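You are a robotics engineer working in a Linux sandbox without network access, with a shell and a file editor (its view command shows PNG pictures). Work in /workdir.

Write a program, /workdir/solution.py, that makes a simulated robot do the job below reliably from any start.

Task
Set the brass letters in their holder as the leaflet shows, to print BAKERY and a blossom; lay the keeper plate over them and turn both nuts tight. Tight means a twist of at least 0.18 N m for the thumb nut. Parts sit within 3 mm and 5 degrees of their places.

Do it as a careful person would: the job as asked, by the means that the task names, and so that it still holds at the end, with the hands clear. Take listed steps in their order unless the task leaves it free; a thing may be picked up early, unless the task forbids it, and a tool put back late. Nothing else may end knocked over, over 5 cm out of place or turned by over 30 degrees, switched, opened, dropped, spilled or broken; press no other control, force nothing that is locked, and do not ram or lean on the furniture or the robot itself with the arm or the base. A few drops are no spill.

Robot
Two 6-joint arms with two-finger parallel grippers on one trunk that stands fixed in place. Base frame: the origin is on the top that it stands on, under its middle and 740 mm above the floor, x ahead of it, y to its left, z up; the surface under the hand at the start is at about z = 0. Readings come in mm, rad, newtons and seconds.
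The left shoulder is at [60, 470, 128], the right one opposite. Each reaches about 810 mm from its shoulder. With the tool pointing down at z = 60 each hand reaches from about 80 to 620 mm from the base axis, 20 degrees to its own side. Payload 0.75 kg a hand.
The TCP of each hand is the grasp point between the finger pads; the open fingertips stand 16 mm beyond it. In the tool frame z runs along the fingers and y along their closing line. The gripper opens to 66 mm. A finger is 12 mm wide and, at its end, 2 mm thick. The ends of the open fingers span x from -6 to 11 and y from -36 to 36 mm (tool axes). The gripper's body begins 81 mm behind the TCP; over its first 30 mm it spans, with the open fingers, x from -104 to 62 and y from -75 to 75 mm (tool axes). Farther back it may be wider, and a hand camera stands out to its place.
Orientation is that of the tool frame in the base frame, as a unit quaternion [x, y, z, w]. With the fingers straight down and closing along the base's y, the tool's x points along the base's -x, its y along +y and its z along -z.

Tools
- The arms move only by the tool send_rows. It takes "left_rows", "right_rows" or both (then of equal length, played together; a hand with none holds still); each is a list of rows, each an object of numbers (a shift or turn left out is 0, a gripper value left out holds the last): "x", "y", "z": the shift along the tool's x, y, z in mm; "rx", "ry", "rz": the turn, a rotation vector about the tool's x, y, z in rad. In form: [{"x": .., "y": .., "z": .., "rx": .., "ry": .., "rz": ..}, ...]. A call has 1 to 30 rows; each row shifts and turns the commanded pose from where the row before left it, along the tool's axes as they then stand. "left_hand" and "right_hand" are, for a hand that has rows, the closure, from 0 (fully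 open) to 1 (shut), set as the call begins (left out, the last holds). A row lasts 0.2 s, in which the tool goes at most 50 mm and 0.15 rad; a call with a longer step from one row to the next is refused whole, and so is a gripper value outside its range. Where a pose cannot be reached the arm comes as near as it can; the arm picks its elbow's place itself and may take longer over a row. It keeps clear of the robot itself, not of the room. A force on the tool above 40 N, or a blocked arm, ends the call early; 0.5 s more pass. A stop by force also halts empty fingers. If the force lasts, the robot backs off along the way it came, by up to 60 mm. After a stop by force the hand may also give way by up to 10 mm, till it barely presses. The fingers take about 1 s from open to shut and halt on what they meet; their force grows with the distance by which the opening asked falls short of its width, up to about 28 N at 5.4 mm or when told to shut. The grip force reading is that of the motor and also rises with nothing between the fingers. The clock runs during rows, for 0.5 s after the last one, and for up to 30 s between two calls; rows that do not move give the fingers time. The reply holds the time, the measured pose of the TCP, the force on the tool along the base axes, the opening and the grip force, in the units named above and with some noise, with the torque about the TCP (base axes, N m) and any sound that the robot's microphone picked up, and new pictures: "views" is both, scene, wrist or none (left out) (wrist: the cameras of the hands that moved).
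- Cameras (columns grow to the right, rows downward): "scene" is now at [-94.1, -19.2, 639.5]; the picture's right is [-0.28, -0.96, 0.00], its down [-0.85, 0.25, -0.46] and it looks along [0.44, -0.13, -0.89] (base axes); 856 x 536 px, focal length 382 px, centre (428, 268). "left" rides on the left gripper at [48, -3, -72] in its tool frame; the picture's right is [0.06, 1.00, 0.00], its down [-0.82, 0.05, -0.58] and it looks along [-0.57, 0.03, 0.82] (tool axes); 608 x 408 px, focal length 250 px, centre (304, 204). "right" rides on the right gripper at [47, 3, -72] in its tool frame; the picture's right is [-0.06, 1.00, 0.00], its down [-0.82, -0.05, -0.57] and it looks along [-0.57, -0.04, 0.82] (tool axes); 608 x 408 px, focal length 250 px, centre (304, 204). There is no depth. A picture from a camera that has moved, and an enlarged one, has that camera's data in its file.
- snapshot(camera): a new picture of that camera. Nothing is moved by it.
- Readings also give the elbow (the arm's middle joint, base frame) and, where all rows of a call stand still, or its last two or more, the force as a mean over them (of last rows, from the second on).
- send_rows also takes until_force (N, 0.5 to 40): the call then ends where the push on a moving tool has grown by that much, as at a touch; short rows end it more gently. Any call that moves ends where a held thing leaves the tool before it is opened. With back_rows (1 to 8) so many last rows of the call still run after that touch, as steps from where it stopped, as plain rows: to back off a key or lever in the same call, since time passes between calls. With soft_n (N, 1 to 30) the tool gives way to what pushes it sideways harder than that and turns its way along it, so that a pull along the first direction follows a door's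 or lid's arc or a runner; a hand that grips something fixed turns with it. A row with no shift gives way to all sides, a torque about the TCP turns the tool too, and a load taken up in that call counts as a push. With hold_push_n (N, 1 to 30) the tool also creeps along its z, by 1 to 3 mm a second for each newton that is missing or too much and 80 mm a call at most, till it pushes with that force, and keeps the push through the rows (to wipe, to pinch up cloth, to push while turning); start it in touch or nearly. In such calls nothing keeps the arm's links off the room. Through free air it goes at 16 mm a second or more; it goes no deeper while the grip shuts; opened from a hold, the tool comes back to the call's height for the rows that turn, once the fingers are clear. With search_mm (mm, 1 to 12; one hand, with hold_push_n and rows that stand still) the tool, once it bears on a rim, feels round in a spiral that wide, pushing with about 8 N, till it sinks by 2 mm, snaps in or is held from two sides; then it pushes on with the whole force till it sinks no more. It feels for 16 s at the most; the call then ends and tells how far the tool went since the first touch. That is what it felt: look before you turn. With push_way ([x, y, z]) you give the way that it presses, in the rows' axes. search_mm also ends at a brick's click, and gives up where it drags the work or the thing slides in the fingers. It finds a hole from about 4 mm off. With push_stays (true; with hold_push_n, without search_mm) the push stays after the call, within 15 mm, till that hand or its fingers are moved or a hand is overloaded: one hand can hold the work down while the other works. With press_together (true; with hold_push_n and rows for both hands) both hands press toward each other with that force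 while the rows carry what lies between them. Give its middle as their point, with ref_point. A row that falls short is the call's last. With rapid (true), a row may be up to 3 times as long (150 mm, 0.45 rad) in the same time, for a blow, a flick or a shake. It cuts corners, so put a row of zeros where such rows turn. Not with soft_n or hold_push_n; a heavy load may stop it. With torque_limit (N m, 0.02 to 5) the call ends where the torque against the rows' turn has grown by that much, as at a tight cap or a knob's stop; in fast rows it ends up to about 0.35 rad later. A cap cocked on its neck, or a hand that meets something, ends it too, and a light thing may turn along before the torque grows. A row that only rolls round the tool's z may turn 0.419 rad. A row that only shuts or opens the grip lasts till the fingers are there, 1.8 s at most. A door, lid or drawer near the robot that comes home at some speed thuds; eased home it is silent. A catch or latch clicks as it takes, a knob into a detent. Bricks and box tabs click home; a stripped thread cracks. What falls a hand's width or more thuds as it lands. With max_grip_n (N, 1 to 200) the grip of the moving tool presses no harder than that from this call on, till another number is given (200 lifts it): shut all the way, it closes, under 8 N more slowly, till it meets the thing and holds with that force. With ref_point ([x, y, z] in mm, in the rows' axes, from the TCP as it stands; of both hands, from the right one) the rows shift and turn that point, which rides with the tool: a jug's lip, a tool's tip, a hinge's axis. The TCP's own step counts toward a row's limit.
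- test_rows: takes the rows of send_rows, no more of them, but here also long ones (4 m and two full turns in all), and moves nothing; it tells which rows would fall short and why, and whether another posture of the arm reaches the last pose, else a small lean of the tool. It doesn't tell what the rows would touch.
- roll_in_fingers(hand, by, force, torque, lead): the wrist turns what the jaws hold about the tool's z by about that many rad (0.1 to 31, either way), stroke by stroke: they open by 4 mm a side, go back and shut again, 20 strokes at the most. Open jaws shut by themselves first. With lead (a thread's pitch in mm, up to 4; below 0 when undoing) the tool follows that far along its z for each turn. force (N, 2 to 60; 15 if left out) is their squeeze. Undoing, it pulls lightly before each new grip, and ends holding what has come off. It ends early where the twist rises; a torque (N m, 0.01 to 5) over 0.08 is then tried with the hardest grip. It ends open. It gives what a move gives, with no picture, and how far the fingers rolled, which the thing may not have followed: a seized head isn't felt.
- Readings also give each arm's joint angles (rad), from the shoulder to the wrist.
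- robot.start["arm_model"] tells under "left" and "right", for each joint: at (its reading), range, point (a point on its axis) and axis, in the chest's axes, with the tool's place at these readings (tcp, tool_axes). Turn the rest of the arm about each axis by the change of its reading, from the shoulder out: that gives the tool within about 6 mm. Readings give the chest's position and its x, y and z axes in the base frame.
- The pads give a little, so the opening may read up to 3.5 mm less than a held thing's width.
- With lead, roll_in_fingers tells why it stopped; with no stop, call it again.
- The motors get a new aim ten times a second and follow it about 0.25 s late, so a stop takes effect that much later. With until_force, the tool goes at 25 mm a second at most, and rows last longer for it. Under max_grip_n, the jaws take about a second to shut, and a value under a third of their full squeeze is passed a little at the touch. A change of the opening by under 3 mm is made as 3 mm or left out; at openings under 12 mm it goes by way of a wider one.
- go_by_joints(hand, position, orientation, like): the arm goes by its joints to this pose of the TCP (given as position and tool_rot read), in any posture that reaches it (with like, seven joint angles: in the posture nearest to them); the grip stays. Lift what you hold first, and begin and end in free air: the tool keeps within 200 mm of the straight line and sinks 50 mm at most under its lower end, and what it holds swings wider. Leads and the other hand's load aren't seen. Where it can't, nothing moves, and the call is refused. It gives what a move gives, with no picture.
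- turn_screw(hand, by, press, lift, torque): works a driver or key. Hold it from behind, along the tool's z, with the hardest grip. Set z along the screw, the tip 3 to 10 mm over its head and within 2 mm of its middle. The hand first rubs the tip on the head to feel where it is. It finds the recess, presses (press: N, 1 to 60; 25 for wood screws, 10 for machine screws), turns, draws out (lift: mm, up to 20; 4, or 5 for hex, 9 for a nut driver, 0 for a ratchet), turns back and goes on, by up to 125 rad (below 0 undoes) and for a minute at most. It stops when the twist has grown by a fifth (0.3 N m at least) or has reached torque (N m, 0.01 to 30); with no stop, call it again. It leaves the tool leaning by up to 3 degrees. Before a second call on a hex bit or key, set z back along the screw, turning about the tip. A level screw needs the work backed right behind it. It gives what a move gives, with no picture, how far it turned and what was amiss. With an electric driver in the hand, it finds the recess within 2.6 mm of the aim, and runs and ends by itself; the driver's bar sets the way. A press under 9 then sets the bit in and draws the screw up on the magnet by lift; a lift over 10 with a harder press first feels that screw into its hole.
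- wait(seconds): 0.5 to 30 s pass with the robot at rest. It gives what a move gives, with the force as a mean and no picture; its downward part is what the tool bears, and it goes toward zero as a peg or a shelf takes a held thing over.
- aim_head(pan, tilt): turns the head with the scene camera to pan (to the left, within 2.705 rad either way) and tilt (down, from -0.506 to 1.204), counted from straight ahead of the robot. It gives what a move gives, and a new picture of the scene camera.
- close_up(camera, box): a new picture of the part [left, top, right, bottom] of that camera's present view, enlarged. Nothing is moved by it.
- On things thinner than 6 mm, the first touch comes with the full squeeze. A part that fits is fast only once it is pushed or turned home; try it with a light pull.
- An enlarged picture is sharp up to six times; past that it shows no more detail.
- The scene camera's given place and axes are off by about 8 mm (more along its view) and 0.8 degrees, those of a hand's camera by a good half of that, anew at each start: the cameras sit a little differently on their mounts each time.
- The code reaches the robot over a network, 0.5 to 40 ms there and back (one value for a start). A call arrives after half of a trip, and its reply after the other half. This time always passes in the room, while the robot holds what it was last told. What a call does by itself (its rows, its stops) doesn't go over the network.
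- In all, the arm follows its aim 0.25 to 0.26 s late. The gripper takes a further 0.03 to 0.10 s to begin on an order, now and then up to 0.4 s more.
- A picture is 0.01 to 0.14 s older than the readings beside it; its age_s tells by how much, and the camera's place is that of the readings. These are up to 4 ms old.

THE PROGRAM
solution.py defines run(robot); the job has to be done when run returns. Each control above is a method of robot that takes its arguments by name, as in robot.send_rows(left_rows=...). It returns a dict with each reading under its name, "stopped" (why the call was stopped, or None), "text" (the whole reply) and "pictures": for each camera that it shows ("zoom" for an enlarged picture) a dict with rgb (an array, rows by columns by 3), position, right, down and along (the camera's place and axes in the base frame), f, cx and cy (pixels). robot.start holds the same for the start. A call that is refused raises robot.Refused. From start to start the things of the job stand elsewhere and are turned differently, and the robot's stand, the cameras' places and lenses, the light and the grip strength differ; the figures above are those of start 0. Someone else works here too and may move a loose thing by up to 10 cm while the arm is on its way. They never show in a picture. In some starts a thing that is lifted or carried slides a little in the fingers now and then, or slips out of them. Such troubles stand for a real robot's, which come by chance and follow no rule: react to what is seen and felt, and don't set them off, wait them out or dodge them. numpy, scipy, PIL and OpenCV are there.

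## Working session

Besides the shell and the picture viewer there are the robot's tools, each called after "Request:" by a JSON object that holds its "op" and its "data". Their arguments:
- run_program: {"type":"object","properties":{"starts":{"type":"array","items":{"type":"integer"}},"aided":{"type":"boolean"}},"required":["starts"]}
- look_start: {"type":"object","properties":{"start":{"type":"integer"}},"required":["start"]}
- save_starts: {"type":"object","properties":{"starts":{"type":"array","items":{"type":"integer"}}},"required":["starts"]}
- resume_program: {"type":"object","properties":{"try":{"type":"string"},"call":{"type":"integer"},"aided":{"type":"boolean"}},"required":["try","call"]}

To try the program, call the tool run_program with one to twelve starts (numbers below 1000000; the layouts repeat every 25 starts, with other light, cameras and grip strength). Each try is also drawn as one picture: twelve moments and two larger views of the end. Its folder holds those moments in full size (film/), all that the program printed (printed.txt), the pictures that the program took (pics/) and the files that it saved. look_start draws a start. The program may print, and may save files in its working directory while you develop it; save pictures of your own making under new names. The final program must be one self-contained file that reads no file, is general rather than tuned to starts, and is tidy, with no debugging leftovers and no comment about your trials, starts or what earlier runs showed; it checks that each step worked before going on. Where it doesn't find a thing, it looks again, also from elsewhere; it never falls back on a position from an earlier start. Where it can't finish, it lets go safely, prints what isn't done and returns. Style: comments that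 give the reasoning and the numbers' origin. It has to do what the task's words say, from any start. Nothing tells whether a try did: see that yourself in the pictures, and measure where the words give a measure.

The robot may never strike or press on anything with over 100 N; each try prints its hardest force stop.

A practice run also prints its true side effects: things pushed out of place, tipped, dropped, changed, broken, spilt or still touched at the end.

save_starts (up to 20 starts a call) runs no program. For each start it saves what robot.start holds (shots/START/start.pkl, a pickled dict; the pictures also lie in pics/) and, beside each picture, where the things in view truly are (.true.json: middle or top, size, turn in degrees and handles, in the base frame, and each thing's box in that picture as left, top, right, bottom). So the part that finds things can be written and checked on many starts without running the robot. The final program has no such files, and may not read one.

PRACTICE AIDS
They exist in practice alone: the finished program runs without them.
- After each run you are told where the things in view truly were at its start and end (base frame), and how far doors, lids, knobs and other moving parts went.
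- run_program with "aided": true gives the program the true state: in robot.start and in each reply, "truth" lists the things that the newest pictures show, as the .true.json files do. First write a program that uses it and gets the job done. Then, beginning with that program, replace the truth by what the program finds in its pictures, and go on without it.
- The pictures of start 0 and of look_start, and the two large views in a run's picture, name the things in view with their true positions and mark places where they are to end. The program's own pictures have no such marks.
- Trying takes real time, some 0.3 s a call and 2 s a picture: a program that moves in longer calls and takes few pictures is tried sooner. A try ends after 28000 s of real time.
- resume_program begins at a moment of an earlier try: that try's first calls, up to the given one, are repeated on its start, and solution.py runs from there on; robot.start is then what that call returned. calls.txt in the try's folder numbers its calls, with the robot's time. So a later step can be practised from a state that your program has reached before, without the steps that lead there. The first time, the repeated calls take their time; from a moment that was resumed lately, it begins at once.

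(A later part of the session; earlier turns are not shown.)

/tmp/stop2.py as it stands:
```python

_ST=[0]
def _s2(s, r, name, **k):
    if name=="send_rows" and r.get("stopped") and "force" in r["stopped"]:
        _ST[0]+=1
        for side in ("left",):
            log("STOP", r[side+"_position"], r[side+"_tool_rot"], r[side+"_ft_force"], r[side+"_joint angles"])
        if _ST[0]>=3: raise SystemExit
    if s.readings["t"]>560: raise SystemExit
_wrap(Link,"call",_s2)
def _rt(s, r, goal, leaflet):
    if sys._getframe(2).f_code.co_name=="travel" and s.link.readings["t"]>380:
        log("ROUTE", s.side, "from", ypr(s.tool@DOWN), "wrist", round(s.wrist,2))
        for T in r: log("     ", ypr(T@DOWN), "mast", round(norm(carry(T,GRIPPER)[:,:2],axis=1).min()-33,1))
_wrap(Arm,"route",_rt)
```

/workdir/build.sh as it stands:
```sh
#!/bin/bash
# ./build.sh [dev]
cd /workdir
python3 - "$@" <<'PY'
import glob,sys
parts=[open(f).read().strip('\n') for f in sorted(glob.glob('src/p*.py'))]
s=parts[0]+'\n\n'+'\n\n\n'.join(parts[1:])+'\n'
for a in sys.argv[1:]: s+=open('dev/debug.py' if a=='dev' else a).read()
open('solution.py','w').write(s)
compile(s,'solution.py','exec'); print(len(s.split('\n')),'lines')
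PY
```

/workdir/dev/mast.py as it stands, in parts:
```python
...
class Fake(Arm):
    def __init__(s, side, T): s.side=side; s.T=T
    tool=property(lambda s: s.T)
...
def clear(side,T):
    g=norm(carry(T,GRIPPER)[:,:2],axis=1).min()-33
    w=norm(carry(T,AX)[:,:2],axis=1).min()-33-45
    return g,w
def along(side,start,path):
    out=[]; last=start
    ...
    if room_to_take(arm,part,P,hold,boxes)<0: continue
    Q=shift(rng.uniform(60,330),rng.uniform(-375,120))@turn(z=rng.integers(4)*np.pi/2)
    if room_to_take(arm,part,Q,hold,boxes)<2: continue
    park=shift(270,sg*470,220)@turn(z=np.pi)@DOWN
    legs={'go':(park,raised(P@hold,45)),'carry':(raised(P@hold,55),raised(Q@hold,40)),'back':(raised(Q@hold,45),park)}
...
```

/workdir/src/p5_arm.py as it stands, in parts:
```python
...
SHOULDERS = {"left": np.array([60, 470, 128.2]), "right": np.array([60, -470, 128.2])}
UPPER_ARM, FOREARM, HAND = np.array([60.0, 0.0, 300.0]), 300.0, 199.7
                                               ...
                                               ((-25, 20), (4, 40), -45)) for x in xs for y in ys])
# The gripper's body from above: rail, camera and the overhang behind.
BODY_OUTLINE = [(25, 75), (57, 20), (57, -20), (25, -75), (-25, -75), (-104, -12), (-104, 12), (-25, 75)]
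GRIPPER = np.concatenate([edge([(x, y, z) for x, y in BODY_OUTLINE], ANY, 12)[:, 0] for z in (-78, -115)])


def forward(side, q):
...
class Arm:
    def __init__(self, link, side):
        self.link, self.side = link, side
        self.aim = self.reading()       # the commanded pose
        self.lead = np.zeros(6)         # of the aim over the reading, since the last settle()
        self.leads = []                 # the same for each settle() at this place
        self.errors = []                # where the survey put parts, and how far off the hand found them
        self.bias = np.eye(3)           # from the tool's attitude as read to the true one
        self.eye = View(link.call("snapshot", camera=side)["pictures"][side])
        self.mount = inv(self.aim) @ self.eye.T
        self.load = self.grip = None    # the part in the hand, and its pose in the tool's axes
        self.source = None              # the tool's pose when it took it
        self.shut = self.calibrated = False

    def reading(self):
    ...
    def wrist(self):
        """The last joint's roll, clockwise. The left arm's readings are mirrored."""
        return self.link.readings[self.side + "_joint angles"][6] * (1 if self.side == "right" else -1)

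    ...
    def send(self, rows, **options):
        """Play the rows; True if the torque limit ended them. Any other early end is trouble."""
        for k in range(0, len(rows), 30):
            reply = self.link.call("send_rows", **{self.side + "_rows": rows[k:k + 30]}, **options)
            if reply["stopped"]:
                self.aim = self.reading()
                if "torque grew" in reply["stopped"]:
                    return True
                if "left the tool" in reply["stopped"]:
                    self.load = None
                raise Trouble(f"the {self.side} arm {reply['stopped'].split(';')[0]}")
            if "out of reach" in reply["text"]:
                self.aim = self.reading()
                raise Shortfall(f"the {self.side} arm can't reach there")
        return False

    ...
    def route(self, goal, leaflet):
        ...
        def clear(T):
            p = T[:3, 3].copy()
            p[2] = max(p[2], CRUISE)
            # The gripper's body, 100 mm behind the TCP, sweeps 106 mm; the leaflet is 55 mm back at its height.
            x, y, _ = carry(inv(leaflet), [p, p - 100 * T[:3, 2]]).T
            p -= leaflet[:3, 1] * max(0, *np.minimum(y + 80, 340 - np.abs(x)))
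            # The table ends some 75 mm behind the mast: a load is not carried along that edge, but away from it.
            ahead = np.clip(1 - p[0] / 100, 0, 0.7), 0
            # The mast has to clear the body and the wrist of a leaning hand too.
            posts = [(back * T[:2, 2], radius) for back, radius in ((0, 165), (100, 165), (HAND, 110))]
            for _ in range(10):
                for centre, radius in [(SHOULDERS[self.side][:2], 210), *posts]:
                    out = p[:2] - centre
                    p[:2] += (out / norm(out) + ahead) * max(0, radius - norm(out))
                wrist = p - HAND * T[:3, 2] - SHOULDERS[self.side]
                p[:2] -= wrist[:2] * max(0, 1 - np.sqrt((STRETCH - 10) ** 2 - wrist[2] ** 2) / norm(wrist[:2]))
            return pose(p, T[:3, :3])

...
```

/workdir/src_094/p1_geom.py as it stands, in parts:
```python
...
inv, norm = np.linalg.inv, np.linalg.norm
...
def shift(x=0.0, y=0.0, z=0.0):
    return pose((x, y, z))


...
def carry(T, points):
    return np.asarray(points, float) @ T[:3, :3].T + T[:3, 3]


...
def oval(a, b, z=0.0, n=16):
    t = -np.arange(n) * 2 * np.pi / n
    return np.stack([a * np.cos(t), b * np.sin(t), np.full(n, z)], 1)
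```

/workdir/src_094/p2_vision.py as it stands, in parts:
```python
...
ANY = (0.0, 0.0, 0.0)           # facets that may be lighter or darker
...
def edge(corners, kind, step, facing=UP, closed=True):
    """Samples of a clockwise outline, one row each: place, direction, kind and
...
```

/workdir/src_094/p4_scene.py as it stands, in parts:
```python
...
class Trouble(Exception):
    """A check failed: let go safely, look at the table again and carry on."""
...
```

```bash
cd /workdir && python3 - <<'PY'
import sys; sys.path.insert(0,'dev')
p='src/p5_arm.py'
s=open(p).read()
def rep(old,new):
    global s
    assert s.count(old)==1,old
    s=s.replace(old,new)
rep("""# The gripper's body from above: rail, camera and the overhang behind.
""","""# The gripper's body from above: rail, camera and the overhang behind. Over it comes the wrist.
""")
rep("""GRIPPER = np.concatenate([edge([(x, y, z) for x, y in BODY_OUTLINE], ANY, 12)[:, 0] for z in (-78, -115)])
""","""GRIPPER = np.concatenate([edge([(x, y, z) for x, y in BODY_OUTLINE], ANY, 12)[:, 0] for z in (-78, -115)]
                         + [oval(45, 45, z) for z in (-160, -HAND, -230)])
""")
rep("""        self.shut = self.calibrated = False
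""","""        self.berth = 0                  # more room that it gives the robot's body, once it has met it
        self.shut = self.calibrated = False
""")
rep("""                    self.load = None
                raise Trouble(f"the {self.side} arm {reply""","""                    self.load = None
                if "robot's body" in reply["stopped"]:
                    self.berth = min(self.berth + 30, 60)
                raise Trouble(f"the {self.side} arm {reply""")
rep("max(0, radius - norm(out))","max(0, radius + self.berth - norm(out))")
rep("(HAND, 110))","(HAND, 115))")
open(p,'w').write(s)
p='dev/mast.py'
s=open(p).read()
rep("s.side=side; s.T=T","s.side=side; s.T=T; s.berth=0")
rep("carry(T,GRIPPER)[:,:2]","carry(T,GRIPPER[:-48])[:,:2]")
rep("    return g,w\n","""    wr=carry(T,(0,0,-HAND)); f=norm(np.linspace(SHOULDERS[side],wr,30)[:,:2],axis=1).min()-33-30
    return g,min(w,f)
""")
rep("    Q=shift(","    if clear(side,P@hold)[1]<0: continue\n    Q=shift(")
rep("    park=shift","    if clear(side,Q@hold)[1]<0: continue\n    park=shift")
open(p,'w').write(s)
PY
./build.sh; python3 dev/mast.py 0 4000 10 & python3 dev/mast.py 1 4000 10 > /tmp/o2.txt; wait; cat /tmp/o2.txt
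```

```text
1660 lines
go 1276 body<0: 2 body<min(end,20)-3: 2 wrist<0 2 wrist<min(end,20)-3 2 leeway<0 6 leeway<-5 0 leaflet<10 0
carry 1276 body<0: 2 body<min(end,20)-3: 2 wrist<0 2 wrist<min(end,20)-3 22 leeway<0 51 leeway<-5 39 leaflet<10 0
back 1276 body<0: 0 body<min(end,20)-3: 0 wrist<0 0 wrist<min(end,20)-3 0 leeway<0 0 leeway<-5 0 leaflet<10 0
set 172 body<0: 0 body<min(end,20)-3: 0 wrist<0 0 wrist<min(end,20)-3 0 leeway<0 0 leeway<-5 0 leaflet<10 0
go right [-11.  -61.7  20.5  46.3   2.9 189.7   0.   28.6] [ 270. -470.] [-60.2 114.3] 0.9
carry right [-11.  -61.7  20.5  46.3   2.9  58.4  28.6  28.6] [-60.2 114.3] [ 318.7 -210.2] 0.1
go right [ -9.5 -60.8   8.1  24.9  10.  190.2   0.   28.6] [ 270. -470.] [-38.4 120.3] 0.93
carry right [ -9.5 -60.8   8.1  24.9  10.  146.2  28.6  28.6] [-38.4 120.3] [298.6 -70. ] 0.08
carry right [ 52.1  12.  131.3 158.9   7.6  88.1  43.   43. ] [ -43. -156.] [ 320.1 -138.4] 0.35
carry right [ 51.9  13.2  58.2  97.6   9.6 132.7  43.   43. ] [ -49.7 -157.1] [181.9 -25.1] 0.13
carry right [ 53.   13.4 102.4 129.9  -0.8 132.8  43.   43. ] [ -71.6 -115.7] [271.7  92.1] 0.19
carry left [ 51.5  14.2  64.5  42.2  13.2 219.4  43.   43. ] [-36.3 115.8] [254.9 -69.4] 0.55
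carry left [21.9 14.3 21.9 59.3  9.5 43.6 43.  43. ] [-12.1 134.5] [266.5  85.8] 0.0
carry right [45.  14.6 45.  44.1 22.8 70.5 43.  43. ] [  40.4 -196.6] [ 237.9 -280.2] 0.0
go 1272 body<0: 1 body<min(end,20)-3: 2 wrist<0 4 wrist<min(end,20)-3 4 leeway<0 8 leeway<-5 1 leaflet<10 0
carry 1272 body<0: 1 body<min(end,20)-3: 2 wrist<0 4 wrist<min(end,20)-3 35 leeway<0 52 leeway<-5 33 leaflet<10 0
back 1272 body<0: 0 body<min(end,20)-3: 0 wrist<0 0 wrist<min(end,20)-3 1 leeway<0 0 leeway<-5 0 leaflet<10 0
set 186 body<0: 0 body<min(end,20)-3: 0 wrist<0 0 wrist<min(end,20)-3 0 leeway<0 1 leeway<-5 0 leaflet<10 0
go left [  5.8 -61.9   9.4  26.3  10.  236.9   0.   43. ] [270. 470.] [ -25.2 -154.3] 0.96
carry left [  5.8 -61.9   9.4  26.3  -4.3 149.9  43.   43. ] [ -25.2 -154.3] [128. -17.] 0.02
go right [-19.6 -60.5  23.   63.4  10.  177.3   0.   43. ] [ 270. -470.] [-63.5  98.2] 0.88
carry right [-19.6 -60.5  23.   63.4  10.  195.5  43.   43. ] [-63.5  98.2] [300.9  67. ] 0.2
carry right [ 28.1 -60.4  32.1  34.1   8.2 234.5  43.   43. ] [-63.5 171.1] [ 212.7 -260. ] 0.04
go right [ 28.1 -60.4  32.1  34.1  10.  193.5   0.   43. ] [ 270. -470.] [-63.5 171.1] 0.95
carry right [ 17.  -58.5  21.2  16.2  10.  220.4  28.6  28.6] [-64.1 145.6] [130.4  45.6] 0.04
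go right [ 17.  -58.5  21.2  16.2  10.  190.7   0.   28.6] [ 270. -470.] [-64.1 145.6] 0.96
carry right [ 52.6   8.7  92.8 130.8   7.6 117.5  43.   43. ] [ -53.3 -152. ] [ 288.8 -129.7] 0.3
carry right [ 25.7  10.   26.5  60.1  16.3 137.2  43.   43. ] [-38.5 -83.8] [ 267.9 -181.6] 0.02
```

```bash
cd /workdir && ./build.sh dev /tmp/stop2.py && sed -i 's/>560/>520/' solution.py
```

```text
1757 lines
```

Request:
{"op": "resume_program", "data": {"try": "094_start203", "call": 233, "aided": true}}

```text
start 203: the program ran to its end; ended at 521 s after 81 calls; force stops 0; side effects: none; picture: runs/099_start203/film.png
truly, at the start (base frame, mm): letter b block middle [119.0, 116.0, 12.0], turned 108.0 degrees; letter a block middle [3.0, -226.0, 12.0], turned 71.0 degrees; letter k block middle [22.0, 157.0, 12.0], turned 42.0 degrees; letter e block middle [-11.0, 82.0, 12.0], turned -155.0 degrees; letter r block middle [327.0, -312.0, 12.0], turned -68.0 degrees; letter y block middle [172.0, 279.0, 12.0], turned -60.0 degrees; blossom block middle [29.0, -117.0, 12.0], turned -109.0 degrees; keeper plate middle [278.0, -21.0, 17.0], turned -74.0 degrees; thumb nut middle [241.0, 178.0, 5.0], turned -80.0 degrees; thumb nut middle [245.0, -207.0, 5.0], turned -68.0 degrees; leaflet middle [490.0, -179.0, 133.0], turned -84.0 degrees; keeper rest middle [278.0, -21.0, 7.0], turned -74.0 degrees; type holder middle [160.0, -110.0, 20.0], turned -90.0 degrees; letter p block middle [70.0, 80.0, 12.0], turned -86.0 degrees; gold foil reel middle [560.0, -440.0, 50.0], turned 90.0 degrees; letter f block middle [80.0, -380.0, 12.0], turned -85.0 degrees
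truly, at the end (base frame, mm): letter b block middle [160.0, -171.0, 26.0], turned -90.0 degrees; letter a block middle [160.0, -152.0, 26.0], turned -90.0 degrees; letter k block middle [160.0, -131.0, 26.0], turned -90.0 degrees; letter e block middle [160.0, -112.0, 26.0], turned -90.0 degrees; letter r block middle [327.0, -312.0, 12.0], turned -68.0 degrees; letter y block middle [172.0, 279.0, 12.0], turned -60.0 degrees; blossom block middle [29.0, -117.0, 12.0], turned -109.0 degrees; keeper plate middle [278.0, -21.0, 17.0], turned -74.0 degrees; thumb nut middle [241.0, 178.0, 5.0], turned -80.0 degrees; thumb nut middle [245.0, -207.0, 5.0], turned -68.0 degrees; leaflet middle [490.0, -179.0, 133.0], turned -84.0 degrees; type holder middle [160.0, -111.0, 20.0], turned -90.0 degrees; letter f block middle [80.0, -380.0, 12.0], turned -85.0 degrees; gold foil reel middle [560.0, -440.0, 50.0], turned 90.0 degrees; cake slice blank right side middle [218.0, 642.0, 1.0], turned to -0.0 degrees (shut 90.0, open 0.0); keeper rest middle [278.0, -21.0, 7.0], turned -74.0 degrees
truly, parts that move: cake slice blank right side turns from 90 (shut) to 0 (open) degrees: -0 at the start, -0 to -0 on the way, -0 at the end; cake slice blank right ear turns from 107 (shut) to 0 (open) degrees: -0 at the start, -0 to -0 on the way, -0 at the end
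```

```bash
cd /workdir && grep -E "PICK|PUT|TROUBLE|ROUTE|noreach|mast" runs/099_start203/log.txt | sed -E 's/ +/ /g' | cut -c1-130 | awk '/PICK left E/{f=1} f' | sed -n '1,2p;24,60p'
```

```text
[23 t410] PICK left E [-0.9 97.5 0. ] h163.7 tilt[-0. 0.] hold [11.4 -0. 24.4] r[ 44.5 -0. 174.4]
[23 t410] ROUTE left from [266.9 470.8 210.9] h-179.8 tilt[1.1 3.1] wrist -0.02
[34 t441] [ 50.8 164.3 90. ] h-3.3 tilt[ -0.4 -27.5] mast 56.4
[34 t441] [ 74. 171.2 90. ] h6.6 tilt[ 4.2 -27.1] mast 54.4
[34 t441] [ 95.4 174.7 90. ] h16.3 tilt[ 8.6 -26. ] mast 57.4
[34 t441] [115.3 173.2 90. ] h25.9 tilt[ 12.7 -24.3] mast 48.4
[34 t441] [133. 164.9 90. ] h35.4 tilt[ 16.4 -21.9] mast 35.8
[34 t441] [152.2 148.5 90. ] h44.7 tilt[ 19.6 -19. ] mast 30.6
[34 t441] [167. 126.8 90. ] h54.0 tilt[ 22.3 -15.7] mast 37.2
[34 t441] [174. 104.3 90. ] h63.1 tilt[ 24.5 -12. ] mast 49.7
[34 t441] [174.4 84.5 90. ] h72.2 tilt[26. -8.1] mast 54.4
[34 t441] [170.5 69.7 90. ] h81.1 tilt[26.9 -4.1] mast 53.4
[34 t441] [173.4 58.6 90. ] h90.0 tilt[27.1 -0. ] mast 65.3
[34 t441] [173.4 58.6 90. ] h90.0 tilt[27.1 -0. ] mast 65.3
[34 t441] [173.4 58.6 63.6] h90.0 tilt[27.1 -0. ] mast 65.3
[43 t456] ROUTE left from [171.9 62.9 58.3] h90.2 tilt[29.1 0.1] wrist 0.23
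[43 t456] [171.9 62.9 90. ] h90.2 tilt[29.1 0.1] mast 64.2
[43 t456] [171.9 62.9 90. ] h90.2 tilt[29.1 0.1] mast 64.2
[43 t456] [180.8 99.9 101.8] h94.2 tilt[26.6 2. ] mast 81.0
[43 t456] [189.7 136.9 113.6] h98.8 tilt[23.9 3.8] mast 106.6
[43 t456] [198.7 173.9 125.5] h104.0 tilt[21. 5.3] mast 137.8
[43 t456] [207.6 210.9 137.3] h110.0 tilt[17.9 6.5] mast 172.1
[43 t456] [216.5 247.9 149.1] h116.9 tilt[14.6 7.4] mast 208.4
[43 t456] [225.4 285. 160.9] h124.9 tilt[11.3 7.9] mast 246.2
[43 t456] [234.3 322. 172.7] h134.1 tilt[7.9 7.7] mast 285.6
[43 t456] [243.2 359. 184.5] h144.6 tilt[4.8 6.8] mast 325.6
[43 t456] [256. 394.5 196.4] h156.2 tilt[2.2 5.1] mast 361.5
[43 t456] [266.5 432. 208.2] h168.2 tilt[0.6 2.7] mast 399.1
[43 t456] [270. 470. 220.] h180.0 tilt[ 0. -0.] mast 434.8
[43 t456] [270. 470. 220.] h180.0 tilt[ 0. -0.] mast 434.8
[43 t456] [270. 470. 220.] h180.0 tilt[ 0. -0.] mast 434.8
[50 t465] PICK right E [173.7 65.4 0. ] h-91.1 tilt[-0. 0.] hold [-4.3 0. 26.5] r[-0. 0. 0.]
[50 t465] ROUTE right from [ 264.6 -470.5 213.5] h-175.7 tilt[-1.8 -0.8] wrist -0.04
[50 t465] [ 264.6 -470.5 213.5] h-175.7 tilt[-1.8 -0.8] mast 427.3
[50 t465] [ 270. -470.5 213.5] h-175.7 tilt[-1.8 -0.8] mast 430.1
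[50 t465] [ 266.4 -431.3 204.7] h-164.4 tilt[-1.5 -1. ] mast 393.1
[50 t465] [ 256.3 -393.3 195.9] h-153.3 tilt[-1.2 -1.2] mast 356.7
[50 t465] [ 249.4 -354.7 187. ] h-142.8 tilt[-0.9 -1.3] mast 322.4
[50 t465] [ 242.5 -316.2 178.2] h-133.6 tilt[-0.6 -1.3] mast 286.0
```

```bash
cd /workdir
./build.sh && awk 'length>120{print FILENAME": "FNR}' solution.py; diff src_094/p5_arm.py src/p5_arm.py; rm -rf src_100; cp -r src src_100; cp solution.py /tmp/clean_100.py
```

```text
1660 lines
18c18
< # The gripper's body from above: rail, camera and the overhang behind.
---
> # The gripper's body from above: rail, camera and the overhang behind. Over it comes the wrist.
20c20,21
< GRIPPER = np.concatenate([edge([(x, y, z) for x, y in BODY_OUTLINE], ANY, 12)[:, 0] for z in (-78, -115)])
---
> GRIPPER = np.concatenate([edge([(x, y, z) for x, y in BODY_OUTLINE], ANY, 12)[:, 0] for z in (-78, -115)]
>                          + [oval(45, 45, z) for z in (-160, -HAND, -230)])
70a72
>         self.berth = 0                  # more room that it gives the robot's body, once it has met it
132a135,136
>                 if "robot's body" in reply["stopped"]:
>                     self.berth = min(self.berth + 30, 60)
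267a272,273
>             # The mast has to clear the body and the wrist of a leaning hand too.
>             posts = [(back * T[:2, 2], radius) for back, radius in ((0, 165), (100, 165), (HAND, 115))]
269c275
<                 for centre, radius in ((SHOULDERS[self.side][:2], 210), (np.zeros(2), 165)):
---
>                 for centre, radius in [(SHOULDERS[self.side][:2], 210), *posts]:
271c277
<                     p[:2] += (out / norm(out) + ahead) * max(0, radius - norm(out))
---
>                     p[:2] += (out / norm(out) + ahead) * max(0, radius + self.berth - norm(out))
```

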